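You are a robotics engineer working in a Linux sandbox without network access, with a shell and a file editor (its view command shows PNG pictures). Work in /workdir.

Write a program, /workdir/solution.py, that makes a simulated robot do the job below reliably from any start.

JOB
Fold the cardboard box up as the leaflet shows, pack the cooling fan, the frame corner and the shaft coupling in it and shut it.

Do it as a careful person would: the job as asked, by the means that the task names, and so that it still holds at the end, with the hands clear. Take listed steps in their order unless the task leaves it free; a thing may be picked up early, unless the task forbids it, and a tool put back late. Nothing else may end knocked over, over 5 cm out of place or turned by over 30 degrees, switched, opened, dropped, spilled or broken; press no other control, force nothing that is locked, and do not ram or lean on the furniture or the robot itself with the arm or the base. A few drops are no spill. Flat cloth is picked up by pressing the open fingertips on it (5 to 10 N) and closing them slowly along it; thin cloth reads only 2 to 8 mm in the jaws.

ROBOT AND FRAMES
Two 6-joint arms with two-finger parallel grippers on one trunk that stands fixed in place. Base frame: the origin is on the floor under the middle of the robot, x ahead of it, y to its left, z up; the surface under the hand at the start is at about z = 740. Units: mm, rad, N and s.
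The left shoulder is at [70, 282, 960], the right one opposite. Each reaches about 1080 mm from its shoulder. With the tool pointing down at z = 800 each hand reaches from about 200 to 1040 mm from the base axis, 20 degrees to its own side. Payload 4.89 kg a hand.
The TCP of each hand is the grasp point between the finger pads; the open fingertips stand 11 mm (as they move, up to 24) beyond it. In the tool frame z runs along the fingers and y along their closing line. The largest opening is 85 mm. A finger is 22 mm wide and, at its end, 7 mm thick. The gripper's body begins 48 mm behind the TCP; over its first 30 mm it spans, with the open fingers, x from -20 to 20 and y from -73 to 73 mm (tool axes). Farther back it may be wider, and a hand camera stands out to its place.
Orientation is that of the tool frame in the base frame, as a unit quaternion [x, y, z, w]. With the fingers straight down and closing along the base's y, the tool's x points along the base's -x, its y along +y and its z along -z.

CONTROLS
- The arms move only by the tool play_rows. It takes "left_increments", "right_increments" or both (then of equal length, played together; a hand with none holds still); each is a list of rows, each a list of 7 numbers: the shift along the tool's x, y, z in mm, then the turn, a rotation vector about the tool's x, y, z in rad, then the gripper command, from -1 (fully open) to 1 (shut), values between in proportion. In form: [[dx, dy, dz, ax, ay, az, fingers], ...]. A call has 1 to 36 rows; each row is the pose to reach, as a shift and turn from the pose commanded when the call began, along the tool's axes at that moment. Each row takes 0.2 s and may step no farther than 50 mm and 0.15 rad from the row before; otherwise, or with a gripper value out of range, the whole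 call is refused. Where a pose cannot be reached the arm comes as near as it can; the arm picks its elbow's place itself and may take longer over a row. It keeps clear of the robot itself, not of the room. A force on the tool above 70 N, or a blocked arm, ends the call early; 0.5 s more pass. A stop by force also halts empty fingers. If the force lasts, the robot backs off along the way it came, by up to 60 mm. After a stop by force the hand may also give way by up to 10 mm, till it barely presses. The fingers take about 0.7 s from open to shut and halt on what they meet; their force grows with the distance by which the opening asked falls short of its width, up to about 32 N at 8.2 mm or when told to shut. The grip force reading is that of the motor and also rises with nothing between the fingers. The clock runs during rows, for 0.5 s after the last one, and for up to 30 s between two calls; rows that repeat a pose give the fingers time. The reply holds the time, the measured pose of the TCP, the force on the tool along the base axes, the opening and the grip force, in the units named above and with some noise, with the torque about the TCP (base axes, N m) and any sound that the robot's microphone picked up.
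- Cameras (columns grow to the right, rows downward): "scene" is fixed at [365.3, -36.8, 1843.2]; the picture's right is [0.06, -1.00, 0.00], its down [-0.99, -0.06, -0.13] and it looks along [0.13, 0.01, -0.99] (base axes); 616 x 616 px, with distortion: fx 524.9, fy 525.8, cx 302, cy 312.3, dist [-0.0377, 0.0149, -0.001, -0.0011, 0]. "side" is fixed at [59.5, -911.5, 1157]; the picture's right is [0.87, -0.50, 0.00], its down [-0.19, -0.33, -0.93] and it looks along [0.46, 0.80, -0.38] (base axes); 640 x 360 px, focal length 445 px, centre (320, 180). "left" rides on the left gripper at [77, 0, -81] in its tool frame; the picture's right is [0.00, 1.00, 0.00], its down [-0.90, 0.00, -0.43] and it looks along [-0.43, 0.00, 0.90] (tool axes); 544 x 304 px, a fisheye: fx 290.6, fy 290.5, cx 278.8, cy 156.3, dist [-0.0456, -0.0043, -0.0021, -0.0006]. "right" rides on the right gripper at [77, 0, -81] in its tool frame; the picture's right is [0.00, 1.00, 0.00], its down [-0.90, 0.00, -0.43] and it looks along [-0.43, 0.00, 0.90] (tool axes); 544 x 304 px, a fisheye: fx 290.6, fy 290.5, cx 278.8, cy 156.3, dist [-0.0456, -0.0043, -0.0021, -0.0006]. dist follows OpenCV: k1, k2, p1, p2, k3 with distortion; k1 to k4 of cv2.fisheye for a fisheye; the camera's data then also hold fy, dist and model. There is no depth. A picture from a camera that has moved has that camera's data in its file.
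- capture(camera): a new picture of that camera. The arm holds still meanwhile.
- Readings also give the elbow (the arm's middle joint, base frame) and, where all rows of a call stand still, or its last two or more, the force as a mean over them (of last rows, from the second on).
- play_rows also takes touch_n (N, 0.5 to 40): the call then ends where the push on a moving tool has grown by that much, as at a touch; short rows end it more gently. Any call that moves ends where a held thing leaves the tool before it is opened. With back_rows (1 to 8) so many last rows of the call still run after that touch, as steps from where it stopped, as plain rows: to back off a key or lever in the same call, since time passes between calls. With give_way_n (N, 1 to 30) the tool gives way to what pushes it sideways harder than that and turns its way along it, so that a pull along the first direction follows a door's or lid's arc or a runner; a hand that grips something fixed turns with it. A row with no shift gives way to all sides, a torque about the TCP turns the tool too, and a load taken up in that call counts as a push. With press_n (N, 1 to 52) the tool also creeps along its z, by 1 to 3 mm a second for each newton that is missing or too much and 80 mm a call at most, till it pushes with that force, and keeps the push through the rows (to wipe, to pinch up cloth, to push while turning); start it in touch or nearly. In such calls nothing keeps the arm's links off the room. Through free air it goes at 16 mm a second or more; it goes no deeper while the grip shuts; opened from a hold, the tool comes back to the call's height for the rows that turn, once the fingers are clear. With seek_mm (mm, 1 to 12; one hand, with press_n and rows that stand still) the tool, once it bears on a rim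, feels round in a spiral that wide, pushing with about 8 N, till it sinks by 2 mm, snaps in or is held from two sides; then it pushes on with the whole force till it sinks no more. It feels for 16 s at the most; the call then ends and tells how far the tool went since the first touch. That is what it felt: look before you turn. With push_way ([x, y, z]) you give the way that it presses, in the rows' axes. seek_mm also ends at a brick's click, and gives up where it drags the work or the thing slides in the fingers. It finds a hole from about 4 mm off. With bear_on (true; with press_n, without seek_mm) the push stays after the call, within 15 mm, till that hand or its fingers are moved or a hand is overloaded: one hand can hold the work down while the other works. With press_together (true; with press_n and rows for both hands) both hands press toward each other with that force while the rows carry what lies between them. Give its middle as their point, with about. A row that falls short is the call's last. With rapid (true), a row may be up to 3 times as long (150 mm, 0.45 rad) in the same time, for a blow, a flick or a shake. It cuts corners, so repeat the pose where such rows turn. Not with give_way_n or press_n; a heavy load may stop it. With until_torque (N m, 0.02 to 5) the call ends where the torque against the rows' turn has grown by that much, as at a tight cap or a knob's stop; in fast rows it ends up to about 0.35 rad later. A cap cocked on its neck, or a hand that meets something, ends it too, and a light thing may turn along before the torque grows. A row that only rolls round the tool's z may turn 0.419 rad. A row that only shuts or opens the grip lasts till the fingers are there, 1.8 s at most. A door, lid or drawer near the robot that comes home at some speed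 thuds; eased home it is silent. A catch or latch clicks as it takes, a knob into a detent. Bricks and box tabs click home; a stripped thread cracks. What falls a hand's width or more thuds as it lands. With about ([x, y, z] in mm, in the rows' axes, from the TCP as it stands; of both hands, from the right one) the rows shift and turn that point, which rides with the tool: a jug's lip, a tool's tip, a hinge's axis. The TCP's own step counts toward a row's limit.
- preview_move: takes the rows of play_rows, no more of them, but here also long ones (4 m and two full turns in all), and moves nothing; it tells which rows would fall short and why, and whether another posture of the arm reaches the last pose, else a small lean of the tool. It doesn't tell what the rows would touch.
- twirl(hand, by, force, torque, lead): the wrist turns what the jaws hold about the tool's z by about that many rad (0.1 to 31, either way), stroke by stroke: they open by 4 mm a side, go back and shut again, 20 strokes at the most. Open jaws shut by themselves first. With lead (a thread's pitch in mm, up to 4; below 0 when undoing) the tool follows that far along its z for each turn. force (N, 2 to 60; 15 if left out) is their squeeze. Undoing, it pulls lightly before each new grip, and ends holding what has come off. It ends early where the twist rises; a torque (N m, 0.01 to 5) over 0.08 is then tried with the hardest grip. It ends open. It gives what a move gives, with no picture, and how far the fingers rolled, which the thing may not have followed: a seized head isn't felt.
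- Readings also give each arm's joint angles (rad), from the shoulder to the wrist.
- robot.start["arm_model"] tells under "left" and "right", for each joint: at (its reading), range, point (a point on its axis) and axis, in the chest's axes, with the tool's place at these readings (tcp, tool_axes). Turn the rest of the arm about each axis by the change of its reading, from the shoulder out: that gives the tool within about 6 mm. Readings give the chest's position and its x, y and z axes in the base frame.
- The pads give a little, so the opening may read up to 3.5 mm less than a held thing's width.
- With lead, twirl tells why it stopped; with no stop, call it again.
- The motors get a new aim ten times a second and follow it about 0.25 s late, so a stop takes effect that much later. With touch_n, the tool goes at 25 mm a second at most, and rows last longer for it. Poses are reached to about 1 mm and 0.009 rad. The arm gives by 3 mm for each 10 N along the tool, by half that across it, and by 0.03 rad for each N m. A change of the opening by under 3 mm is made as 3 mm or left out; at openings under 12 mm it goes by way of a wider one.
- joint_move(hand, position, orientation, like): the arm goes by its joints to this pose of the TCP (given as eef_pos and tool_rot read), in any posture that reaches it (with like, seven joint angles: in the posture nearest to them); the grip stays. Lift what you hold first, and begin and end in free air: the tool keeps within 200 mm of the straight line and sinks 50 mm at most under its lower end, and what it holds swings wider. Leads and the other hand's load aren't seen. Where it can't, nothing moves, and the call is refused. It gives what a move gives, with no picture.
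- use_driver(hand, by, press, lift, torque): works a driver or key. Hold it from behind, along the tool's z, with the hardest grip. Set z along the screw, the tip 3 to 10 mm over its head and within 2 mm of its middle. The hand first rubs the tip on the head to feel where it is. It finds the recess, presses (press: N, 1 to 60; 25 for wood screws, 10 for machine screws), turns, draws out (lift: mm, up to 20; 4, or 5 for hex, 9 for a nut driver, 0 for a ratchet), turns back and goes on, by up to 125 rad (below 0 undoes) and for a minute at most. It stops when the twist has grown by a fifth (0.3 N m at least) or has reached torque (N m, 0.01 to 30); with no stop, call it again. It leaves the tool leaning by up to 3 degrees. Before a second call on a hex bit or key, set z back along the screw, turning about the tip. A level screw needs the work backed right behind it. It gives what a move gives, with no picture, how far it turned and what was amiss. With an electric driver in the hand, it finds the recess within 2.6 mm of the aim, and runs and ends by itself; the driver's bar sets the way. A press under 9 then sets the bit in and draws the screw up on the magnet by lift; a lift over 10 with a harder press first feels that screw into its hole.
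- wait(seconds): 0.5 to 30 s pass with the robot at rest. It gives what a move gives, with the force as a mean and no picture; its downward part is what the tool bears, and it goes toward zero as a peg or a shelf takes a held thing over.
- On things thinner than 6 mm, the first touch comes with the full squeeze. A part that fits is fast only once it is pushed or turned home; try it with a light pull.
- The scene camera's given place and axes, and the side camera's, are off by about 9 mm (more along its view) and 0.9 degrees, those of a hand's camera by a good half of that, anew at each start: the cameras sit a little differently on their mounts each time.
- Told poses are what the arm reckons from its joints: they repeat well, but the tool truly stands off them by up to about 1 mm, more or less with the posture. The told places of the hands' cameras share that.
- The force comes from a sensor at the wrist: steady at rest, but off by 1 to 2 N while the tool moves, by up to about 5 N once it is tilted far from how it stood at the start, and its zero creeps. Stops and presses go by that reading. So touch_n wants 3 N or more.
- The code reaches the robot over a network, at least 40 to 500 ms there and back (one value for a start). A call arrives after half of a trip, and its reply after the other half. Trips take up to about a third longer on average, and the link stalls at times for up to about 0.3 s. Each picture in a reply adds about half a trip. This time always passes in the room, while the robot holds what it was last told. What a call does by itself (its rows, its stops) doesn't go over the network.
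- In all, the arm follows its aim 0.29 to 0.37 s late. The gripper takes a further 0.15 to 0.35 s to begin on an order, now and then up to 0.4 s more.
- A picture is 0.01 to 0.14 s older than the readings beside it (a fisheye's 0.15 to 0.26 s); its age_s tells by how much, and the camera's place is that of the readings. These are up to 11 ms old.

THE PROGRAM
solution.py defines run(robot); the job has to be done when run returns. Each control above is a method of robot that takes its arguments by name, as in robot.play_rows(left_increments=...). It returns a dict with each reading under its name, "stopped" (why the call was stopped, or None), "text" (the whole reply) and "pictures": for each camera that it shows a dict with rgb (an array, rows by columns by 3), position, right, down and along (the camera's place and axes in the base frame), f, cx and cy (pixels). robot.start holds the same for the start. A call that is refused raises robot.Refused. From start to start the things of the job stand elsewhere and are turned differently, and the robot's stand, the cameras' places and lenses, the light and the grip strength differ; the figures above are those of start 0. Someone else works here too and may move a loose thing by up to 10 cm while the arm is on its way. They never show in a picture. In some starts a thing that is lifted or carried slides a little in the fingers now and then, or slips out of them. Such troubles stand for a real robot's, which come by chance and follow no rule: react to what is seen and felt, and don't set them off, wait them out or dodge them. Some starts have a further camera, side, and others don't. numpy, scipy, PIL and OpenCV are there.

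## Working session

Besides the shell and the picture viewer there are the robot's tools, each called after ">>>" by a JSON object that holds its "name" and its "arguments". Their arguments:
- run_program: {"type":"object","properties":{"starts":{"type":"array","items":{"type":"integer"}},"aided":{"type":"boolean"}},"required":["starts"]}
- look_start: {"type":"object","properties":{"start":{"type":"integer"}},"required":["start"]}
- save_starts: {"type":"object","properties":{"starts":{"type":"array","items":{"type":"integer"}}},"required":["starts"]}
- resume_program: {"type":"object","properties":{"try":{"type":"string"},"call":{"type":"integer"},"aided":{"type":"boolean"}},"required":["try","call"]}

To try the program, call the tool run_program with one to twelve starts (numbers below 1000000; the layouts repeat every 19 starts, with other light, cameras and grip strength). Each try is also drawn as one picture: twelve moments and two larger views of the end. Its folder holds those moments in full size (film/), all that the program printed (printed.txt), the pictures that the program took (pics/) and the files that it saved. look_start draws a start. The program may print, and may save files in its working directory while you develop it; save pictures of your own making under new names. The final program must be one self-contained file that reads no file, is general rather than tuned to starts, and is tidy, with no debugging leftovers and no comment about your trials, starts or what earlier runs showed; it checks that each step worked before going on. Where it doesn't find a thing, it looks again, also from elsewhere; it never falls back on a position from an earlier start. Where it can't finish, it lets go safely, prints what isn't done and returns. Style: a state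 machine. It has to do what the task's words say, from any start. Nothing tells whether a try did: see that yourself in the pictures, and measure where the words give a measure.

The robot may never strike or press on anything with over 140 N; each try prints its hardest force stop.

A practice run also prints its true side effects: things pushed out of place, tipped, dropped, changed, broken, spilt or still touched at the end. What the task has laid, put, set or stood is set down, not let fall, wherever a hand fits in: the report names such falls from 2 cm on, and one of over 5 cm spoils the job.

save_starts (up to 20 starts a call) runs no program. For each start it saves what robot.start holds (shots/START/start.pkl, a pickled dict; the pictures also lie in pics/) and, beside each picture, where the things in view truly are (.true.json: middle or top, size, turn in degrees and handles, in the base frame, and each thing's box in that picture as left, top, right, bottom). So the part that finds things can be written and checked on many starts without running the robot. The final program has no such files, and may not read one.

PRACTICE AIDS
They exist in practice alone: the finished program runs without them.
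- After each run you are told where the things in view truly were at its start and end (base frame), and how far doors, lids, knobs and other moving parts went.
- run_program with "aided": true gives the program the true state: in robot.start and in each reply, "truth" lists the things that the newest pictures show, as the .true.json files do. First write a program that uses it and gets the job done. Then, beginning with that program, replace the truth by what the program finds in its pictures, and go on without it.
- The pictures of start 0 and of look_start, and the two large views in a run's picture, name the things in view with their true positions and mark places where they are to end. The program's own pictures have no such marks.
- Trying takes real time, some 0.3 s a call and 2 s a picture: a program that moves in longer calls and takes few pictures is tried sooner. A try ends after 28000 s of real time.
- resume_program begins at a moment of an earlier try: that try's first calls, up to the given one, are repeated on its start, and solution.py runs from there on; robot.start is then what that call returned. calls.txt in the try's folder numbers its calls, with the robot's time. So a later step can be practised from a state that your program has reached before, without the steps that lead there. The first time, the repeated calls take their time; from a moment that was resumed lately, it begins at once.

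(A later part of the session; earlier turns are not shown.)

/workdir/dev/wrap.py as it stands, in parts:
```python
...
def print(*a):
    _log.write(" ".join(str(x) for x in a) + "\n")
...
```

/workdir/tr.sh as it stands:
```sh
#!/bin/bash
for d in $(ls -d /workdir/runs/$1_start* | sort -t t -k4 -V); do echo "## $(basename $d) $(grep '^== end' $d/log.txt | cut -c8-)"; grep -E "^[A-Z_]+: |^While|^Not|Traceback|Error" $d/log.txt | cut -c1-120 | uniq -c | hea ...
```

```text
truly, at the end (base frame, mm): cardboard box middle [530.0, -15.0, 741.0], turned 179.0 degrees; cooling fan middle [581.0, -22.0, 753.0], turned -91.0 degrees; cardboard box inside top [530.0, -17.0, 743.0], turned 179.0 degrees; frame corner middle [525.0, -38.0, 757.0], turned -92.0 degrees; shaft coupling middle [478.0, -17.0, 758.0], turned -156.0 degrees; cardboard box wall top middle [531.0, 63.0, 797.0], turned to 87.0 degrees (shut 90.0, open 0.0); cardboard box lid middle [530.0, -22.0, 798.0], turned to 91.3 degrees (shut 90.0, open 0.0); cardboard box lid flap middle [531.0, 55.0, 776.0], turned to 88.3 degrees (shut 90.0, open 0.0); cardboard box right front ear middle [464.0, 64.0, 769.0], turned to 89.6 degrees (shut 90.0, open 0.0); cardboard box inner wall middle [531.0, 59.0, 770.0], turned to 92.2 degrees (shut 90.0, open 0.0); cardboard box front wall middle [531.0, 67.0, 769.0], turned to 89.5 degrees (shut 90.0, open 0.0); cardboard box right lid wing middle [439.0, -17.0, 777.0], turned to 92.1 degrees (shut 90.0, open 0.0); cardboard box right side middle [433.0, -14.0, 769.0], turned to 89.3 degrees (shut 90.0, open 0.0); cardboard box left front ear middle [599.0, 62.0, 769.0], turned to 89.6 degrees (shut 90.0, open 0.0); cardboard box left lid wing middle [621.0, -20.0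, 777.0], turned to 92.7 degrees (shut 90.0, open 0.0); cardboard box left side middle [627.0, -17.0, 769.0], turned to 89.8 degrees (shut 90.0, open 0.0)
truly, parts that move: cardboard box front wall turns from 90 (shut) to 0 (open) degrees: -0 at the start, -0 to 90.5 on the way, 89.5 at the end; cardboard box wall top turns from 90 (shut) to 0 (open) degrees: -0 at the start, -0 to 98.3 on the way, 87 at the end; cardboard box left front ear turns from 90 (shut) to 0 (open) degrees: -0 at the start, -58.7 to 156.9 on the way, 89.6 at the end; cardboard box inner wall turns from 90 (shut) to 0 (open) degrees: 0 at the start, 0 to 109.2 on the way, 92.2 at the end; cardboard box left side turns from 90 (shut) to 0 (open) degrees: -0 at the start, -0 to 153.2 on the way, 89.8 at the end; cardboard box right front ear turns from 90 (shut) to 0 (open) degrees: -0 at the start, -52.1 to 157.7 on the way, 89.6 at the end; cardboard box right side turns from 90 (shut) to 0 (open) degrees: 0 at the start, 0 to 150.6 on the way, 89.3 at the end; cardboard box back wall turns from 90 (shut) to 0 (open) degrees: -0 at the start, -0 to 90.5 on the way, 87.6 at the end

start 216: the program ran to its end; ended at 728 s after 298 calls; force stops 0; side effects: none; picture: runs/061_start216/film.png
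truly, at the start (base frame, mm): cardboard box middle [423.0, -250.0, 741.0], turned 155.0 degrees; cooling fan middle [356.0, 70.0, 758.0], turned 140.0 degrees; cardboard box inside top [423.0, -251.0, 743.0], turned 155.0 degrees; frame corner middle [417.0, 128.0, 762.0], turned 126.0 degrees; shaft coupling middle [478.0, 187.0, 763.0], turned 134.0 degrees; cardboard box leaflet middle [743.0, -225.0, 873.0], turned -88.0 degrees; cardboard box left side middle [536.0, -302.0, 741.0], turned to 0.0 degrees (shut 90.0, open 0.0); cardboard box left front ear middle [581.0, -205.0, 741.0], turned to -0.0 degrees (shut 90.0, open 0.0); cardboard box left back ear middle [490.0, -400.0, 741.0], turned to 0.0 degrees (shut 90.0, open 0.0); spares board middle [417.0, 128.0, 744.0], turned 134.0 degrees; cardboard box front wall middle [470.0, -151.0, 741.0], turned to -0.0 degrees (shut 90.0, open 0.0); cardboard box left lid wing middle [434.0, -494.0, 741.0], turned to 0.0 degrees (shut 90.0, open 0.0); cardboard box wall top middle [483.0, -123.0, 741.0], turned to -0.0 degrees (shut 90.0, open 0.0); cardboard box back wall middle [377.0, -349.0, 741.0], turned to -0.0 degrees (shut 90.0, open 0.0); cardboard box inner wall middle [496.0, -95.0, 741.0], turned to -0.0 degrees (shut 90.0, open 0.0); cardboard box lid middle [333.0, -443.0, 741.0], turned to 0.0 degrees (shut 90.0, open 0.0)
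truly, at the end (base frame, mm): cardboard box middle [438.0, -270.0, 741.0], turned -159.0 degrees; cooling fan middle [487.0, -256.0, 753.0], turned 111.0 degrees; cardboard box inside top [438.0, -272.0, 743.0], turned -159.0 degrees; frame corner middle [432.0, -257.0, 757.0], turned 110.0 degrees; shaft coupling middle [392.0, -293.0, 758.0], turned 156.0 degrees; cardboard box wall top middle [410.0, -197.0, 797.0], turned to 88.8 degrees (shut 90.0, open 0.0); cardboard box lid middle [440.0, -277.0, 796.0], turned to 92.3 degrees (shut 90.0, open 0.0); cardboard box lid flap middle [413.0, -204.0, 773.0], turned to 87.5 degrees (shut 90.0, open 0.0); cardboard box inner wall middle [412.0, -200.0, 770.0], turned to 90.4 degrees (shut 90.0, open 0.0); cardboard box right front ear middle [347.0, -221.0, 769.0], turned to 89.6 degrees (shut 90.0, open 0.0); cardboard box front wall middle [409.0, -194.0, 769.0], turned to 89.5 degrees (shut 90.0, open 0.0); cardboard box right lid wing middle [354.0, -306.0, 775.0], turned to 92.4 degrees (shut 90.0, open 0.0); cardboard box left front ear middle [473.0, -173.0, 769.0], turned to 89.6 degrees (shut 90.0, open 0.0); cardboard box right side middle [347.0, -304.0, 769.0], turned to 89.5 degrees (shut 90.0, open 0.0); cardboard box left lid wing middle [524.0, -241.0, 775.0], turned to 92.8 degrees (shut 90.0, open 0.0); cardboard box left side middle [528.0, -236.0, 769.0], turned to 89.8 degrees (shut 90.0, open 0.0)
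truly, parts that move: cardboard box left side turns from 90 (shut) to 0 (open) degrees: 0 at the start, 0 to 153.6 on the way, 89.8 at the end; cardboard box left front ear turns from 90 (shut) to 0 (open) degrees: -0 at the start, -59.6 to 157.1 on the way, 89.6 at the end; cardboard box left back ear turns from 90 (shut) to 0 (open) degrees: 0 at the start, -59.6 to 156.9 on the way, 89.5 at the end; cardboard box front wall turns from 90 (shut) to 0 (open) degrees: -0 at the start, -0 to 90.5 on the way, 89.5 at the end; cardboard box left lid wing turns from 90 (shut) to 0 (open) degrees: 0 at the start, 0 to 93.8 on the way, 92.8 at the end; cardboard box wall top turns from 90 (shut) to 0 (open) degrees: -0 at the start, -0 to 98.1 on the way, 88.8 at the end; cardboard box back wall turns from 90 (shut) to 0 (open) degrees: -0 at the start, -0 to 90.4 on the way, 87.7 at the end; cardboard box inner wall turns from 90 (shut) to 0 (open) degrees: -0 at the start, -0 to 109.4 on the way, 90.4 at the end

start 217: the program ran to its end; ended at 695 s after 297 calls; force stops 0; side effects: none; picture: runs/061_start217/film.png
truly, at the start (base frame, mm): cardboard box middle [430.0, -305.0, 741.0], turned -145.0 degrees; cooling fan middle [339.0, 104.0, 758.0], turned 86.0 degrees; cardboard box inside top [431.0, -306.0, 743.0], turned -145.0 degrees; frame corner middle [422.0, 89.0, 762.0], turned 72.0 degrees; shaft coupling middle [506.0, 74.0, 763.0], turned 80.0 degrees; cardboard box left lid wing middle [647.0, -419.0, 741.0], turned to 0.0 degrees (shut 90.0, open 0.0); cardboard box left back ear middle [594.0, -323.0, 741.0], turned to 0.0 degrees (shut 90.0, open 0.0); cardboard box leaflet middle [797.0, -275.0, 873.0], turned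 -92.0 degrees; cardboard box lid middle [552.0, -480.0, 741.0], turned to 0.0 degrees (shut 90.0, open 0.0); cardboard box back wall middle [493.0, -395.0, 741.0], turned to -0.0 degrees (shut 90.0, open 0.0); cardboard box lid flap middle [609.0, -562.0, 741.0], turned to 0.0 degrees (shut 90.0, open 0.0); cardboard box left side middle [533.0, -234.0, 741.0], turned to 0.0 degrees (shut 90.0, open 0.0); cardboard box right lid wing middle [461.0, -548.0, 741.0], turned to 0.0 degrees (shut 90.0, open 0.0); cardboard box right back ear middle [390.0, -464.0, 741.0], turned to 0.0 degrees (shut 90.0, open 0.0); spares board middle [422.0, 89.0, 744.0], turned 80.0 degrees; cardboard box right side middle [328.0, -376.0, 741.0], turned to 0.0 degrees (shut 90.0, open 0.0)
truly, at the end (base frame, mm): cardboard box middle [500.0, -267.0, 741.0], turned -171.0 degrees; cooling fan middle [551.0, -264.0, 753.0], turned 98.0 degrees; cardboard box inside top [501.0, -269.0, 743.0], turned -171.0 degrees; frame corner middle [499.0, -252.0, 757.0], turned 99.0 degrees; shaft coupling middle [451.0, -280.0, 758.0], turned 87.0 degrees; cardboard box wall top middle [488.0, -189.0, 797.0], turned to 89.5 degrees (shut 90.0, open 0.0); cardboard box lid middle [502.0, -274.0, 798.0], turned to 91.3 degrees (shut 90.0, open 0.0); cardboard box lid flap middle [489.0, -198.0, 776.0], turned to 88.4 degrees (shut 90.0, open 0.0); cardboard box right front ear middle [421.0, -200.0, 769.0], turned to 89.6 degrees (shut 90.0, open 0.0); cardboard box inner wall middle [488.0, -193.0, 769.0], turned to 89.8 degrees (shut 90.0, open 0.0); cardboard box front wall middle [487.0, -186.0, 769.0], turned to 89.5 degrees (shut 90.0, open 0.0); cardboard box right lid wing middle [411.0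, -285.0, 777.0], turned to 92.4 degrees (shut 90.0, open 0.0); cardboard box right side middle [405.0, -283.0, 769.0], turned to 89.2 degrees (shut 90.0, open 0.0); cardboard box left front ear middle [554.0, -179.0, 769.0], turned to 89.6 degrees (shut 90.0, open 0.0); cardboard box left lid wing middle [591.0, -255.0, 777.0], turned to 93.1 degrees (shut 90.0, open 0.0); cardboard box left side middle [596.0, -251.0, 769.0], turned to 89.8 degrees (shut 90.0, open 0.0)
truly, parts that move: cardboard box left lid wing turns from 90 (shut) to 0 (open) degrees: 0 at the start, 0 to 93.9 on the way, 93.1 at the end; cardboard box left back ear turns from 90 (shut) to 0 (open) degrees: 0 at the start, -54.3 to 157.2 on the way, 89.5 at the end; cardboard box lid turns from 90 (shut) to 0 (open) degrees: 0 at the start, -1.3 to 91.3 on the way, 91.3 at the end; cardboard box back wall turns from 90 (shut) to 0 (open) degrees: -0 at the start, -0.3 to 90.5 on the way, 87.8 at the end; cardboard box lid flap turns from 90 (shut) to 0 (open) degrees: 0 at the start, 0 to 105.9 on the way, 88.4 at the end; cardboard box left side turns from 90 (shut) to 0 (open) degrees: 0 at the start, 0 to 151.6 on the way, 89.8 at the end; cardboard box right lid wing turns from 90 (shut) to 0 (open) degrees: 0 at the start, 0 to 93.4 on the way, 92.4 at the end; cardboard box right back ear turns from 90 (shut) to 0 (open) degrees: 0 at the start, -49.5 to 155.6 on the way, 89.5 at the end

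start 218: the program ran to its end; ended at 713 s after 308 calls; force stops 0; side effects: none; picture: runs/061_start218/film.png
truly, at the start (base frame, mm): cardboard box middle [420.0, -55.0, 741.0], turned -179.0 degrees; cooling fan middle [543.0, 267.0, 758.0], turned -118.0 degrees; cardboard box inside top [420.0, -57.0, 743.0], turned -179.0 degrees; frame corner middle [472.0, 315.0, 762.0], turned -132.0 degrees; shaft coupling middle [402.0, 363.0, 763.0], turned -124.0 degrees; cardboard box leaflet middle [707.0, -160.0, 873.0], turned -89.0 degrees; cardboard box left side middle [544.0, -52.0, 741.0], turned to 0.0 degrees (shut 90.0, open 0.0); cardboard box left back ear middle [547.0, -160.0, 741.0], turned to 0.0 degrees (shut 90.0, open 0.0); spares board middle [472.0, 315.0, 744.0], turned -124.0 degrees; cardboard box back wall middle [423.0, -164.0, 741.0], turned to -0.0 degrees (shut 90.0, open 0.0); cardboard box left front ear middle [541.0, 56.0, 741.0], turned to -0.0 degrees (shut 90.0, open 0.0); cardboard box left lid wing middle [539.0, -269.0, 741.0], turned to 0.0 degrees (shut 90.0, open 0.0); cardboard box front wall middle [417.0, 54.0, 741.0], turned to -0.0 degrees (shut 90.0, open 0.0); cardboard box lid middle [425.0, -268.0, 741.0], turned to 0.0 degrees (shut 90.0, open 0.0); cardboard box wall top middle [416.0, 85.0, 741.0], turned to -0.0 degrees (shut 90.0, open 0.0); cardboard box inner wall middle [415.0, 115.0, 741.0], turned to -0.0 degrees (shut 90.0, open 0.0)
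truly, at the end (base frame, mm): cardboard box middle [442.0, 66.0, 741.0], turned -179.0 degrees; cooling fan middle [490.0, 62.0, 753.0], turned -91.0 degrees; cardboard box inside top [442.0, 64.0, 743.0], turned -179.0 degrees; frame corner middle [439.0, 43.0, 757.0], turned -90.0 degrees; shaft coupling middle [389.0, 61.0, 758.0], turned -124.0 degrees; cardboard box wall top middle [441.0, 144.0, 797.0], turned to 87.9 degrees (shut 90.0, open 0.0); cardboard box lid middle [442.0, 58.0, 799.0], turned to 90.4 degrees (shut 90.0, open 0.0); cardboard box lid flap middle [441.0, 136.0, 779.0], turned to 89.0 degrees (shut 90.0, open 0.0); cardboard box right front ear middle [374.0, 143.0, 769.0], turned to 89.6 degrees (shut 90.0, open 0.0); cardboard box inner wall middle [441.0, 140.0, 770.0], turned to 91.3 degrees (shut 90.0, open 0.0); cardboard box front wall middle [441.0, 148.0, 769.0], turned to 89.5 degrees (shut 90.0, open 0.0); cardboard box right lid wing middle [351.0, 62.0, 778.0], turned to 92.2 degrees (shut 90.0, open 0.0); cardboard box right side middle [345.0, 65.0, 769.0], turned to 89.6 degrees (shut 90.0, open 0.0); cardboard box left front ear middle [508.0, 145.0, 769.0], turned to 89.6 degrees (shut 90.0, open 0.0); cardboard box left lid wing middle [533.0, 63.0, 778.0], turned to 92.7 degrees (shut 90.0, open 0.0); cardboard box left side middle [538.0, 67.0, 769.0], turned to 89.5 degrees (shut 90.0, open 0.0)
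truly, parts that move: cardboard box left side turns from 90 (shut) to 0 (open) degrees: 0 at the start, 0 to 155.3 on the way, 89.5 at the end; cardboard box left back ear turns from 90 (shut) to 0 (open) degrees: 0 at the start, -64.4 to 156.7 on the way, 89.5 at the end; cardboard box back wall turns from 90 (shut) to 0 (open) degrees: -0 at the start, -0.1 to 90.5 on the way, 87.6 at the end; cardboard box left front ear turns from 90 (shut) to 0 (open) degrees: -0 at the start, -64.5 to 156.9 on the way, 89.6 at the end; cardboard box left lid wing turns from 90 (shut) to 0 (open) degrees: 0 at the start, 0 to 93.8 on the way, 92.7 at the end; cardboard box front wall turns from 90 (shut) to 0 (open) degrees: -0 at the start, -0 to 90.4 on the way, 89.5 at the end; cardboard box lid turns from 90 (shut) to 0 (open) degrees: 0 at the start, -1.3 to 90.4 on the way, 90.4 at the end; cardboard box wall top turns from 90 (shut) to 0 (open) degrees: -0 at the start, -0 to 98 on the way, 87.9 at the end

start 219: the program ran to its end; ended at 694 s after 291 calls; force stops 0; side effects: none; picture: runs/061_start219/film.png
truly, at the start (base frame, mm): cardboard box middle [459.0, -273.0, 741.0], turned -158.0 degrees; cooling fan middle [399.0, 21.0, 758.0], turned 153.0 degrees; cardboard box inside top [460.0, -275.0, 743.0], turned -158.0 degrees; frame corner middle [446.0, 92.0, 762.0], turned 139.0 degrees; shaft coupling middle [493.0, 163.0, 763.0], turned 147.0 degrees; cardboard box leaflet middle [814.0, -222.0, 873.0], turned -107.0 degrees; spares board middle [446.0, 92.0, 744.0], turned 147.0 degrees; cardboard box left lid wing middle [646.0, -431.0, 741.0], turned to 0.0 degrees (shut 90.0, open 0.0); cardboard box left back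 ear middle [615.0, -326.0, 741.0], turned to 0.0 degrees (shut 90.0, open 0.0); cardboard box lid middle [540.0, -471.0, 741.0], turned to 0.0 degrees (shut 90.0, open 0.0); cardboard box left front ear middle [533.0, -127.0, 741.0], turned to -0.0 degrees (shut 90.0, open 0.0); cardboard box back wall middle [501.0, -375.0, 741.0], turned to -0.0 degrees (shut 90.0, open 0.0); cardboard box lid flap middle [578.0, -563.0, 741.0], turned to 0.0 degrees (shut 90.0, open 0.0); cardboard box left side middle [574.0, -226.0, 741.0], turned to 0.0 degrees (shut 90.0, open 0.0); cardboard box inner wall middle [395.0, -116.0, 741.0], turned to 0.0 degrees (shut 90.0, open 0.0); cardboard box wall top middle [406.0, -144.0, 741.0], turned to -0.0 degrees (shut 90.0, open 0.0)
truly, at the end (base frame, mm): cardboard box middle [489.0, -281.0, 741.0], turned -170.0 degrees; cooling fan middle [541.0, -277.0, 753.0], turned 99.0 degrees; cardboard box inside top [489.0, -282.0, 743.0], turned -170.0 degrees; frame corner middle [487.0, -266.0, 757.0], turned 98.0 degrees; shaft coupling middle [438.0, -295.0, 758.0], turned 155.0 degrees; cardboard box wall top middle [476.0, -203.0, 796.0], turned to 93.7 degrees (shut 90.0, open 0.0); cardboard box lid middle [490.0, -288.0, 798.0], turned to 91.2 degrees (shut 90.0, open 0.0); cardboard box lid flap middle [477.0, -211.0, 777.0], turned to 88.4 degrees (shut 90.0, open 0.0); cardboard box right front ear middle [409.0, -215.0, 769.0], turned to 89.6 degrees (shut 90.0, open 0.0); cardboard box front wall middle [475.0, -200.0, 769.0], turned to 89.5 degrees (shut 90.0, open 0.0); cardboard box inner wall middle [476.0, -207.0, 769.0], turned to 85.5 degrees (shut 90.0, open 0.0); cardboard box right lid wing middle [399.0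, -299.0, 777.0], turned to 92.1 degrees (shut 90.0, open 0.0); cardboard box right side middle [393.0, -297.0, 769.0], turned to 89.7 degrees (shut 90.0, open 0.0); cardboard box left front ear middle [542.0, -192.0, 769.0], turned to 89.6 degrees (shut 90.0, open 0.0); cardboard box left lid wing middle [579.0, -269.0, 777.0], turned to 92.8 degrees (shut 90.0, open 0.0); cardboard box left side middle [584.0, -265.0, 769.0], turned to 90.0 degrees (shut 90.0, open 0.0)
truly, parts that move: cardboard box left lid wing turns from 90 (shut) to 0 (open) degrees: 0 at the start, 0 to 93.8 on the way, 92.8 at the end; cardboard box left back ear turns from 90 (shut) to 0 (open) degrees: 0 at the start, -61.2 to 157.1 on the way, 89.5 at the end; cardboard box lid turns from 90 (shut) to 0 (open) degrees: 0 at the start, -0.9 to 91.2 on the way, 91.2 at the end; cardboard box left front ear turns from 90 (shut) to 0 (open) degrees: -0 at the start, -61.2 to 156.5 on the way, 89.6 at the end; cardboard box back wall turns from 90 (shut) to 0 (open) degrees: -0 at the start, -0.4 to 90.5 on the way, 87.6 at the end; cardboard box lid flap turns from 90 (shut) to 0 (open) degrees: 0 at the start, 0 to 109.8 on the way, 88.4 at the end; cardboard box left side turns from 90 (shut) to 0 (open) degrees: 0 at the start, 0 to 154.1 on the way, 90 at the end; cardboard box inner wall turns from 90 (shut) to 0 (open) degrees: 0 at the start, 0 to 99.6 on the way, 85.5 at the end

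start 220: the program ran to its end; ended at 754 s after 313 calls; force stops 0; side effects: none; picture: runs/061_start220/film.png
truly, at the start (base frame, mm): cardboard box middle [382.0, -161.0, 741.0], turned -170.0 degrees; cooling fan middle [387.0, 141.0, 758.0], turned 77.0 degrees; cardboard box inside top [383.0, -163.0, 743.0], turned -170.0 degrees; frame corner middle [467.0, 113.0, 762.0], turned 63.0 degrees; shaft coupling middle [547.0, 85.0, 763.0], turned 71.0 degrees; cardboard box leaflet middle [739.0, -201.0, 873.0], turned -87.0 degrees; spares board middle [467.0, 113.0, 744.0], turned 71.0 degrees; cardboard box left front ear middle [486.0, -34.0, 741.0], turned to -0.0 degrees (shut 90.0, open 0.0); cardboard box left lid wing middle [530.0, -356.0, 741.0], turned to 0.0 degrees (shut 90.0, open 0.0); cardboard box left back ear middle [523.0, -246.0, 741.0], turned to 0.0 degrees (shut 90.0, open 0.0); cardboard box inner wall middle [353.0, 7.0, 741.0], turned to -0.0 degrees (shut 90.0, open 0.0); cardboard box wall top middle [359.0, -23.0, 741.0], turned to -0.0 degrees (shut 90.0, open 0.0); cardboard box front wall middle [364.0, -54.0, 741.0], turned to -0.0 degrees (shut 90.0, open 0.0); cardboard box left side middle [505.0, -140.0, 741.0], turned to 0.0 degrees (shut 90.0, open 0.0); cardboard box lid middle [418.0, -372.0, 741.0], turned to 0.0 degrees (shut 90.0, open 0.0); cardboard box back wall middle [401.0, -269.0, 741.0], turned to -0.0 degrees (shut 90.0, open 0.0)
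truly, at the end (base frame, mm): cardboard box middle [438.0, -269.0, 741.0], turned -160.0 degrees; cooling fan middle [485.0, -257.0, 753.0], turned 109.0 degrees; cardboard box inside top [439.0, -270.0, 743.0], turned -160.0 degrees; frame corner middle [434.0, -256.0, 757.0], turned 109.0 degrees; shaft coupling middle [389.0, -291.0, 758.0], turned 91.0 degrees; cardboard box wall top middle [412.0, -195.0, 797.0], turned to 89.2 degrees (shut 90.0, open 0.0); cardboard box lid middle [441.0, -275.0, 797.0], turned to 92.0 degrees (shut 90.0, open 0.0); cardboard box lid flap middle [414.0, -203.0, 774.0], turned to 87.7 degrees (shut 90.0, open 0.0); cardboard box right front ear middle [348.0, -218.0, 769.0], turned to 89.6 degrees (shut 90.0, open 0.0); cardboard box inner wall middle [413.0, -198.0, 770.0], turned to 90.1 degrees (shut 90.0, open 0.0); cardboard box front wall middle [410.0, -192.0, 769.0], turned to 89.5 degrees (shut 90.0, open 0.0); cardboard box right lid wing middle [354.0, -303.0, 776.0], turned to 92.5 degrees (shut 90.0, open 0.0); cardboard box left front ear middle [475.0, -172.0, 769.0], turned to 89.6 degrees (shut 90.0, open 0.0); cardboard box right side middle [347.0, -301.0, 769.0], turned to 89.5 degrees (shut 90.0, open 0.0); cardboard box left lid wing middle [525.0, -241.0, 776.0], turned to 92.9 degrees (shut 90.0, open 0.0); cardboard box left side middle [529.0, -236.0, 769.0], turned to 89.9 degrees (shut 90.0, open 0.0)
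truly, parts that move: cardboard box left front ear turns from 90 (shut) to 0 (open) degrees: -0 at the start, -59.3 to 157.3 on the way, 89.6 at the end; cardboard box left lid wing turns from 90 (shut) to 0 (open) degrees: 0 at the start, 0 to 93.8 on the way, 92.9 at the end; cardboard box left back ear turns from 90 (shut) to 0 (open) degrees: 0 at the start, -59.3 to 157.2 on the way, 89.5 at the end; cardboard box inner wall turns from 90 (shut) to 0 (open) degrees: -0 at the start, -0 to 109.5 on the way, 90.1 at the end; cardboard box wall top turns from 90 (shut) to 0 (open) degrees: -0 at the start, -0 to 98.1 on the way, 89.2 at the end; cardboard box front wall turns from 90 (shut) to 0 (open) degrees: -0 at the start, -0 to 90.5 on the way, 89.5 at the end; cardboard box left side turns from 90 (shut) to 0 (open) degrees: 0 at the start, 0 to 153.4 on the way, 89.9 at the end; cardboard box lid turns from 90 (shut) to 0 (open) degrees: 0 at the start, -1.1 to 92 on the way, 92 at the end

start 221: the program ran to its end; ended at 623 s after 272 calls; force stops 0; side effects: none; picture: runs/061_start221/film.png
truly, at the start (base frame, mm): cardboard box middle [397.0, -55.0, 741.0], turned 179.0 degrees; cooling fan middle [353.0, 381.0, 758.0], turned 21.0 degrees; cardboard box inside top [397.0, -57.0, 743.0], turned 179.0 degrees; frame corner middle [375.0, 299.0, 762.0], turned 7.0 degrees; shaft coupling middle [397.0, 216.0, 763.0], turned 15.0 degrees; cardboard box left side middle [522.0, -58.0, 741.0], turned to 0.0 degrees (shut 90.0, open 0.0); cardboard box left back ear middle [519.0, -166.0, 741.0], turned to 0.0 degrees (shut 90.0, open 0.0); cardboard box leaflet middle [778.0, -12.0, 873.0], turned -96.0 degrees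; cardboard box left front ear middle [524.0, 50.0, 741.0], turned to -0.0 degrees (shut 90.0, open 0.0); cardboard box back wall middle [395.0, -165.0, 741.0], turned to -0.0 degrees (shut 90.0, open 0.0); cardboard box left lid wing middle [506.0, -274.0, 741.0], turned to 0.0 degrees (shut 90.0, open 0.0); spares board middle [375.0, 299.0, 744.0], turned 15.0 degrees; cardboard box front wall middle [400.0, 54.0, 741.0], turned to -0.0 degrees (shut 90.0, open 0.0); cardboard box wall top middle [400.0, 85.0, 741.0], turned to -0.0 degrees (shut 90.0, open 0.0); cardboard box lid middle [393.0, -268.0, 741.0], turned to 0.0 degrees (shut 90.0, open 0.0); cardboard box inner wall middle [401.0, 115.0, 741.0], turned to 0.0 degrees (shut 90.0, open 0.0)
truly, at the end (base frame, mm): cardboard box middle [528.0, -18.0, 741.0], turned 170.0 degrees; cooling fan middle [577.0, -31.0, 753.0], turned 79.0 degrees; cardboard box inside top [527.0, -20.0, 743.0], turned 170.0 degrees; frame corner middle [531.0, -2.0, 757.0], turned 79.0 degrees; shaft coupling middle [476.0, -11.0, 758.0], turned 4.0 degrees; cardboard box wall top middle [542.0, 59.0, 797.0], turned to 88.0 degrees (shut 90.0, open 0.0); cardboard box lid middle [526.0, -25.0, 798.0], turned to 91.5 degrees (shut 90.0, open 0.0); cardboard box lid flap middle [540.0, 51.0, 776.0], turned to 88.2 degrees (shut 90.0, open 0.0); cardboard box right front ear middle [476.0, 71.0, 769.0], turned to 89.6 degrees (shut 90.0, open 0.0); cardboard box inner wall middle [541.0, 55.0, 770.0], turned to 91.3 degrees (shut 90.0, open 0.0); cardboard box front wall middle [543.0, 62.0, 769.0], turned to 89.5 degrees (shut 90.0, open 0.0); cardboard box right lid wing middle [437.0, -5.0, 777.0], turned to 92.6 degrees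 (shut 90.0, open 0.0); cardboard box right side middle [432.0, -1.0, 769.0], turned to 89.3 degrees (shut 90.0, open 0.0); cardboard box left front ear middle [608.0, 47.0, 769.0], turned to 89.6 degrees (shut 90.0, open 0.0); cardboard box left lid wing middle [616.0, -38.0, 777.0], turned to 93.0 degrees (shut 90.0, open 0.0); cardboard box left side middle [623.0, -36.0, 769.0], turned to 89.7 degrees (shut 90.0, open 0.0)
truly, parts that move: cardboard box left side turns from 90 (shut) to 0 (open) degrees: 0 at the start, 0 to 152.8 on the way, 89.7 at the end; cardboard box left back ear turns from 90 (shut) to 0 (open) degrees: 0 at the start, -58 to 156.7 on the way, 89.5 at the end; cardboard box left front ear turns from 90 (shut) to 0 (open) degrees: -0 at the start, -58 to 157.6 on the way, 89.6 at the end; cardboard box back wall turns from 90 (shut) to 0 (open) degrees: -0 at the start, -0.2 to 90.5 on the way, 87.6 at the end; cardboard box left lid wing turns from 90 (shut) to 0 (open) degrees: 0 at the start, 0 to 93.8 on the way, 93 at the end; cardboard box front wall turns from 90 (shut) to 0 (open) degrees: -0 at the start, -0 to 90.1 on the way, 89.5 at the end; cardboard box wall top turns from 90 (shut) to 0 (open) degrees: -0 at the start, -0 to 97.5 on the way, 88 at the end; cardboard box lid turns from 90 (shut) to 0 (open) degrees: 0 at the start, -1.3 to 91.5 on the way, 91.5 at the end
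```

```bash
cd /workdir; ./tr.sh 061 12; python3 - <<'P'
import glob,re
for f in sorted(glob.glob('/workdir/runs/061_start*/log.txt'))+sorted(glob.glob('/workdir/runs/059_start*/log.txt')):
    t=open(f).read(); st=None; best={}
    for l in t.split('\n'):
        if l.startswith('== '): st=l.split()[1]
        for m in re.finditer(r'F\[(.*?)\]',l):
            v=sum(float(x)**2 for x in m[1].split())**.5
            best[st]=max(best.get(st,0),v)
    print(f.split('/')[-2], 'clicks',len(re.findall('click',t)), 'thud',len(re.findall('thud',t)), 'maxF %.0f'%max(best.values()), 'shut %.0f'%best.get('SHUT',0), 'done' if 'folded, packed and shut' in t else 'NOT')
P
```

```text
## 061_start210 #314 802s pics 62 {'PACK2': 1}
      1 PACK: stopped in row 5 (left hand): the held thing left the tool; the commanded pose is now the measured one
## 061_start211 #292 696s pics 57 {'PACK1': 1}
      1 PACK: the frame corner is not in the left hand
## 061_start212 #313 770s pics 64 {'FAR_SIDE0': 1}
      1 FAR_SIDE: a pose is out of reach
## 061_start213 #287 746s pics 53 {}
## 061_start214 #293 740s pics 56 {}
## 061_start215 #296 709s pics 57 {}
## 061_start216 #298 728s pics 57 {}
## 061_start217 #297 695s pics 57 {}
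## 061_start218 #308 712s pics 61 {}
## 061_start219 #291 694s pics 56 {}
## 061_start220 #313 753s pics 62 {'PACK1': 1}
      1 PACK: the frame corner is not in the left hand
## 061_start221 #272 623s pics 51 {}
061_start210 clicks 2 thud 0 maxF 48 shut 5 done
061_start211 clicks 2 thud 0 maxF 47 shut 7 done
061_start212 clicks 2 thud 0 maxF 46 shut 6 done
061_start213 clicks 2 thud 0 maxF 48 shut 7 done
061_start214 clicks 2 thud 0 maxF 48 shut 6 done
061_start215 clicks 2 thud 0 maxF 48 shut 7 done
061_start216 clicks 2 thud 0 maxF 48 shut 7 done
061_start217 clicks 2 thud 0 maxF 47 shut 4 done
061_start218 clicks 2 thud 0 maxF 47 shut 5 done
061_start219 clicks 2 thud 0 maxF 47 shut 5 done
061_start220 clicks 2 thud 0 maxF 47 shut 7 done
061_start221 clicks 2 thud 0 maxF 47 shut 6 done
059_start110 clicks 2 thud 0 maxF 47 shut 7 done
059_start111 clicks 2 thud 0 maxF 49 shut 6 done
059_start112 clicks 2 thud 0 maxF 48 shut 6 done
059_start113 clicks 2 thud 0 maxF 47 shut 8 done
059_start114 clicks 2 thud 0 maxF 47 shut 7 done
059_start115 clicks 2 thud 0 maxF 49 shut 0 NOT
059_start116 clicks 2 thud 0 maxF 48 shut 5 done
059_start117 clicks 2 thud 0 maxF 46 shut 8 done
059_start118 clicks 2 thud 0 maxF 47 shut 6 done
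059_start121 clicks 2 thud 0 maxF 48 shut 7 done
```

View /workdir/runs/061_start220/film.png

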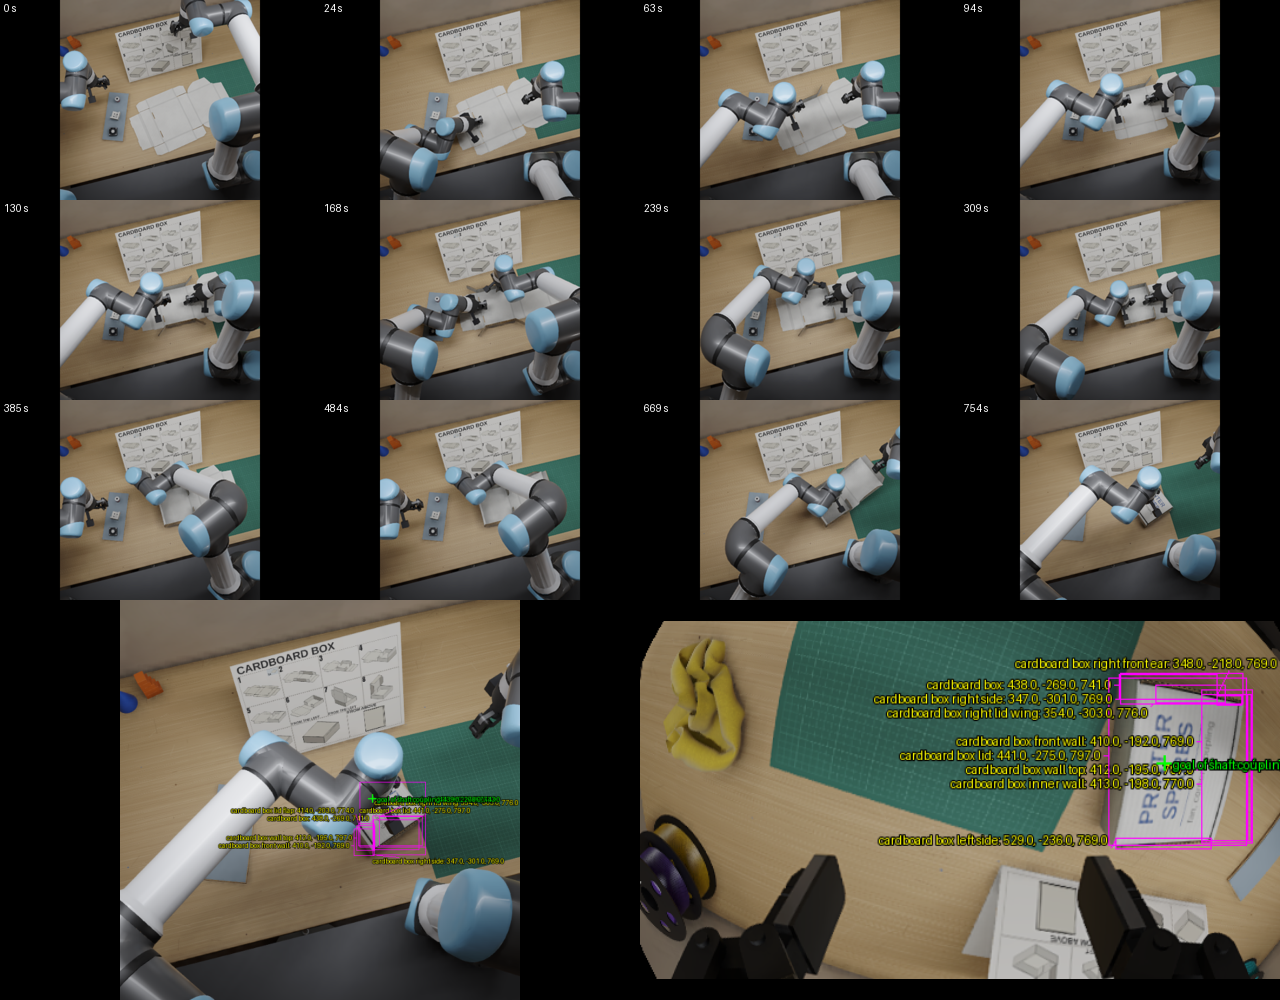

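```bash
cd /workdir; sed -n '/^== FAR_SIDE/,/^== NEAR_SIDE/p' runs/061_start212/log.txt | cut -c1-250; awk '/^== PACK/{n++} n>=3 && n<=4' runs/061_start210/log.txt | cut -c1-170 | head -42; ls tmp/*leaf* *leaf* 2>/dev/null
```

```text
== FAR_SIDE #11 15s pics 7 
    #12 18s R [ -39.9 -190.1  234.8] F[-0.2 -0.5 -0.6] w85    
  #14 18s fit l+r q0.99 [ 98. 100.] [ 505.4 -251.1   21.7] moved [ 0.2 -0.1 -0. ]    0.0s
  plan FAR_SIDE from [ 505.4 -251.1   21.7] margin [-12.] to [ 460.  -251.1   21.7] work [33.4] body [37.5] 1 previews 0.3s
    #16 22s R [ -0.1 -44.5  46.4] F[-0.6 -0.7  1. ] w85    
    #17 24s R [ -0.  -44.6  46.5] F[-0.7 -0.7  0.9] w85 right hand out of reach, approached as far as the arm can: row 1 (row 1: the arm would meet the other arm; short by 17.0 mm and 0.0 rad)   
FAR_SIDE: a pose is out of reach
    #18 26s L [-45.6  96.5 285.5] F[-0.3 -0.1 -0.2] w85 R [ -0.4 -44.6 130.2] F[-0.7  0.3 -0.1] w85    
    #19 29s L [-40.6 119.7 234.8] F[-0.1  0.4  0.1] w85 R [ -40.3 -190.1  234.9] F[-0.9 -0.1  0.3] w85    
  #21 29s fit l+r q0.99 [99. 99.] [ 505.5 -250.9   21.7] moved [0.  0.1 0. ]    0.0s
== FAR_SIDE #21 29s pics 11 
  #23 29s fit l+r q0.99 [ 99. 100.] [ 505.5 -250.9   21.7] moved [ 0.  0. -0.]    0.0s
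  plan FAR_SIDE from [ 505.5 -250.9   21.7] margin [-12.1] to [ 460.  -250.9   21.7] work [33.4] body [37.5] 1 previews 0.3s
    #25 34s R [  1.  -44.9  44.7] F[-0.3 -1.   1.1] w85    
    #26 36s R [  0.3 -45.3  12.1] F[-0.6 -0.2  0.2] w85    
    #27 38s R [ -0.2 -45.3   2.8] F[0.5 0.  0.7] w85 stopped in row 7 (right hand): touch   
    #28 40s R [ -0.2 -45.3   2.4] F[-3.9  0.3 16.3] w86    
    #29 43s R [-44.7 -26.8  -0.2] F[ 5.1 -2.3 13. ] w88    
    #30 45s L [-24.2 113.6 234.5] F[ 0.1  0.1 -0.2] w85 R [ -5.9 -42.5  77.8] F[-0.2 -0.6  0.5] w85 stopped in row 3 (right hand): the held thing left the tool   
    #31 47s L [-39.7 120.2 235.4] F[0. 0. 0.] w85 R [ -40.1 -189.9  235.1] F[ 0.1 -0.1  0.5] w85    
  #33 47s fit l+r q0.98 [98. 99.] [ 466.  -253.4   22.2] moved [ 6.  -2.4  0.5]    0.1s
    #35 51s L [-0.9 49.8 72. ] F[ 0.2  1.1 -0.5] w0    
    #36 54s L [ 0.4 49.8 15.6] F[-0.   1.3 -0.9] w0    
    #37 56s L [ 0.5 49.8  5.2] F[ 0.4  0.7 -0.2] w0 stopped in row 8 (left hand): touch   
    #38 59s L [ 0.6 50.   4.1] F[-3.1  9.3 44.6] w0    
  #39 59s fit r q0.99 [99.] [ 466.1 -253.5   22.1] moved [ 0.2 -0.2 -0.1]    0.0s
    #40 64s R [144.3 -20.1  49.3] F[-0.5 -0.4  0.5] w30    
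    #41 67s R [143.4 -20.5   9.9] F[-0.5 -0.1  0.1] w30    
    #42 69s R [144.4 -20.1   2.4] F[-1.1 -0.4  1.7] w30 stopped in row 7 (right hand): touch   
    #43 70s R [134.4 -20.2   4.2] F[14.5 -1.7  0.2] w32    
    #44 73s R [126.1 -20.8  31.1] F[11.9 -1.5  3.1] w32    
    #45 74s R [139.1 -20.4  21.4] F[-0.4 -0.4  0.1] w30    
    #46 76s R [132.1 -20.    7.2] F[8.4 0.2 0.1] w31    
    #47 84s R [ 38.5 -20.   23.3] F[ 3.2 -0.2  1.7] w30    
    #48 86s R [ 92.6 -19.8  88.7] F[ 0.3  0.3 -0.3] w30    
    #49 90s R [ -39.9 -190.6  234.8] F[-0.4 -0.1  0.4] w85    
  #50 90s fit r q0.98 [98.] [ 466.3 -254.5   21.7] moved [ 0.2 -1.  -0.4]  {'far side': 90}  0.0s
== NEAR_SIDE #50 90s pics 17 
== PACK #260 683s pics 49 
    #261 687s L [490.5 207.7 231.2] F[ 0.6 -0.5 -0.1] w85    
  sight shaft coupling left 0.71 [494.4 266.7] 0 
    #263 689s L [447.7 266.2 155.1] F[ 0.6 -0.8  0.1] w85    
  sight shaft coupling left 0.86 [494.4 266.7] 0 
    #265 692s L [ 0.4  0.2 89.8] F[ 0.4 -0.3  0.8] w51    
    #266 696s L [-0.1  0.1 16.1] F[ 0.4 -0.4  0.1] w51    
    #267 698s L [-0.1  0.1  7.8] F[-0.8 -0.4  1.3] w51 stopped in row 6 (left hand): touch   
    #268 700s L [-0.3  0.  10.5] F[ 1.  -0.6 -0.5] w33    
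    #269 702s L [-0.3 -0.   9.8] F[ 0.6 -0.5  1.7] w24    
    #270 704s L [-0.3 -0.1 81.2] F[ 0.7 -0.6 -1.1] w0 stopped in row 5 (left hand): the held thing left the tool   
PACK: stopped in row 5 (left hand): the held thing left the tool; the commanded pose is now the measured one
    #271 706s L [-0.4 -0.2 81.3] F[ 0.6 -0.6 -0.7] w0    
    #272 709s L [-46.4 320.8 131.3] F[ 0.4 -0.2 -0.3] w0 R [ -40.2 -256.7  284.5] F[ 0.2  0.3 -0.7] w85    
    #273 711s L [-40.4  89.7 234.8] F[ 0.4 -0.3 -0.4] w85 R [ -40.3 -254.9  235.3] F[ 0.7  0.4 -0.5] w85    
  #275 711s fit l+r q0.67 [70. 65.] [541.3 -53.7  -0.6] moved [ 1.2  0.6 -0.6]    0.2s
  #275 711s fit l+r q0.67 [70. 65.] [541.2 -53.7  -0.6] moved [ 5.2  0.6 -0.6]    0.2s
== PACK #275 711s pics 53 
    #276 715s L [491.  -53.2 169.4] F[ 0.3 -0.4 -0.1] w85    
    #278 719s L [425.5 266.4 230.6] F[ 0.5 -0.6  0. ] w85    
  sight shaft coupling left 0.99 [499.2 266.6] 0.0 
    #280 722s L [529.2 266.9 124.8] F[ 0.1 -1.  -0.1] w85    
  sight shaft coupling left 0.97 [494.8 267.4] -45.0 
    #282 725s L [ 0.5 -0.4 90.1] F[-0.1  0.   0. ] w70    
    #283 729s L [-0.   1.  16.9] F[ 0.  -0.4  0.4] w70    
    #284 731s L [0.2 0.7 7.9] F[ 0.6 -1.   1.9] w70 stopped in row 7 (left hand): touch   
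    #285 733s L [-0.1 -0.2 10.7] F[ 0.6 -0.8  0.2] w52    
    #286 735s L [-0.1 -0.2  9. ] F[ 0.5 -0.3 -0.4] w24    
    #287 737s L [-0.6 -0.1 81.5] F[ 0.3 -0.5 -1.2] w24    
    #288 742s L [-53.9  -4.1  80. ] F[ 0.5  0.4 -0.2] w24    
  #289 742s fit r q0.61 [61.] [539.9 -54.9  -0. ] moved [-1.4 -1.2  0.6]    0.2s
  #289 742s fit r q0.58 [58.] [540.2 -54.8  -0.2] moved [6.9 2.9 0.4]    0.2s
    #290 746s L [-53.1  -3.7  15.2] F[ 0.6 -0.2  0.5] w24    
    #291 748s L [-53.   -3.8   7.6] F[ 0.5 -0.5  1. ] w24 stopped in row 6 (left hand): touch   
    #292 751s L [-53.   -3.8   8.9] F[ 0.2 -0.4  0.7] w38    
    #293 753s L [-53.2  -4.1 110.3] F[ 0.3 -0.6  0.2] w38    
    #294 755s L [489.3 -54.8 169.5] F[ 0.6 -0.4  0.3] w85    
== SHUT #295 755s pics 58 
    #297 758s L [-39.7  90.4 234.9] F[0.9 0.  0.4] w85    
  #299 758s fit l+r q0.66 [68. 64.] [541.3 -53.8  -0.6] moved [ 1.4  1.  -0.6]    0.2s
  #299 758s fit l+r q0.66 [68. 65.] [541.5 -53.8  -0.6] moved [ 5.6  1.1 -0.5]    0.2s
    #300 764s L [ -0.4 104.6  64.6] F[ 1.3 -1.2  1.5] w60 R [  -0.3 -309.8   69.9] F[0.3 1.8 1.6] w0    
```

```bash
cd /workdir; python3 - <<'P'
import glob,re
rows=[]
for f in sorted(glob.glob('/workdir/runs/06[1]_start*/log.txt')+glob.glob('/workdir/runs/05[369]_start*/log.txt')):
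    st=None; q={}
    for l in open(f):
        if l.startswith('== '): st=l.split()[1]
        m=re.match(r'\s+#(\d+) \d+s fit (\S+) q([\d.]+)',l)
        if m: k=(int(m[1]),st,m[2]); q[k]=max(q.get(k,0),float(m[3]))
    k=min(q,key=q.get); last=max(q)
    rows.append((q[k],f.split('/')[-2],k,q[last]))
for r in sorted(rows)[:22]: print(r)
print(sorted(r[3] for r in rows))
P
```

```text
(0.56, '061_start214', (204, 'NEAR_WING', 'r'), 0.79)
(0.58, '056_start104', (230, 'NEAR_WING', 'r'), 0.86)
(0.59, '053_start8', (203, 'NEAR_WING', 'r'), 0.89)
(0.6, '053_start26', (210, 'NEAR_WING', 'r'), 0.88)
(0.61, '059_start110', (190, 'NEAR_WING', 'r'), 0.85)
(0.61, '059_start111', (259, 'PACK', 'r'), 0.86)
(0.61, '061_start210', (289, 'PACK', 'r'), 0.78)
(0.61, '061_start218', (220, 'NEAR_WING', 'r'), 0.88)
(0.62, '053_start12', (183, 'NEAR_WING', 'r'), 0.85)
(0.62, '056_start100', (229, 'NEAR_WING', 'r'), 0.81)
(0.62, '059_start114', (237, 'PACK', 'r'), 0.85)
(0.62, '061_start215', (208, 'NEAR_WING', 'r'), 0.85)
(0.62, '061_start216', (210, 'NEAR_WING', 'r'), 0.85)
(0.63, '061_start212', (271, 'PACK', 'r'), 0.85)
(0.63, '061_start219', (203, 'NEAR_WING', 'r'), 0.89)
(0.64, '059_start118', (238, 'PACK', 'r'), 0.9)
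(0.64, '061_start213', (199, 'NEAR_WING', 'r'), 0.71)
(0.64, '061_start220', (210, 'NEAR_WING', 'r'), 0.83)
(0.65, '053_start63', (209, 'NEAR_WING', 'r'), 0.87)
(0.65, '056_start103', (209, 'NEAR_WING', 'r'), 0.82)
(0.65, '056_start107', (193, 'STAND', 'l+r'), 0.89)
(0.65, '059_start117', (265, 'PACK', 'r'), 0.76)
[0.71, 0.76, 0.78, 0.78, 0.79, 0.79, 0.8, 0.81, 0.81, 0.81, 0.81, 0.82, 0.82, 0.83, 0.83, 0.84, 0.84, 0.84, 0.85, 0.85, 0.85, 0.85, 0.85, 0.85, 0.85, 0.85, 0.86, 0.86, 0.86, 0.86, 0.87, 0.87, 0.87, 0.88, 0.88, 0.88, 0.89, 0.89, 0.89, 0.89, 0.9, 0.9]
```

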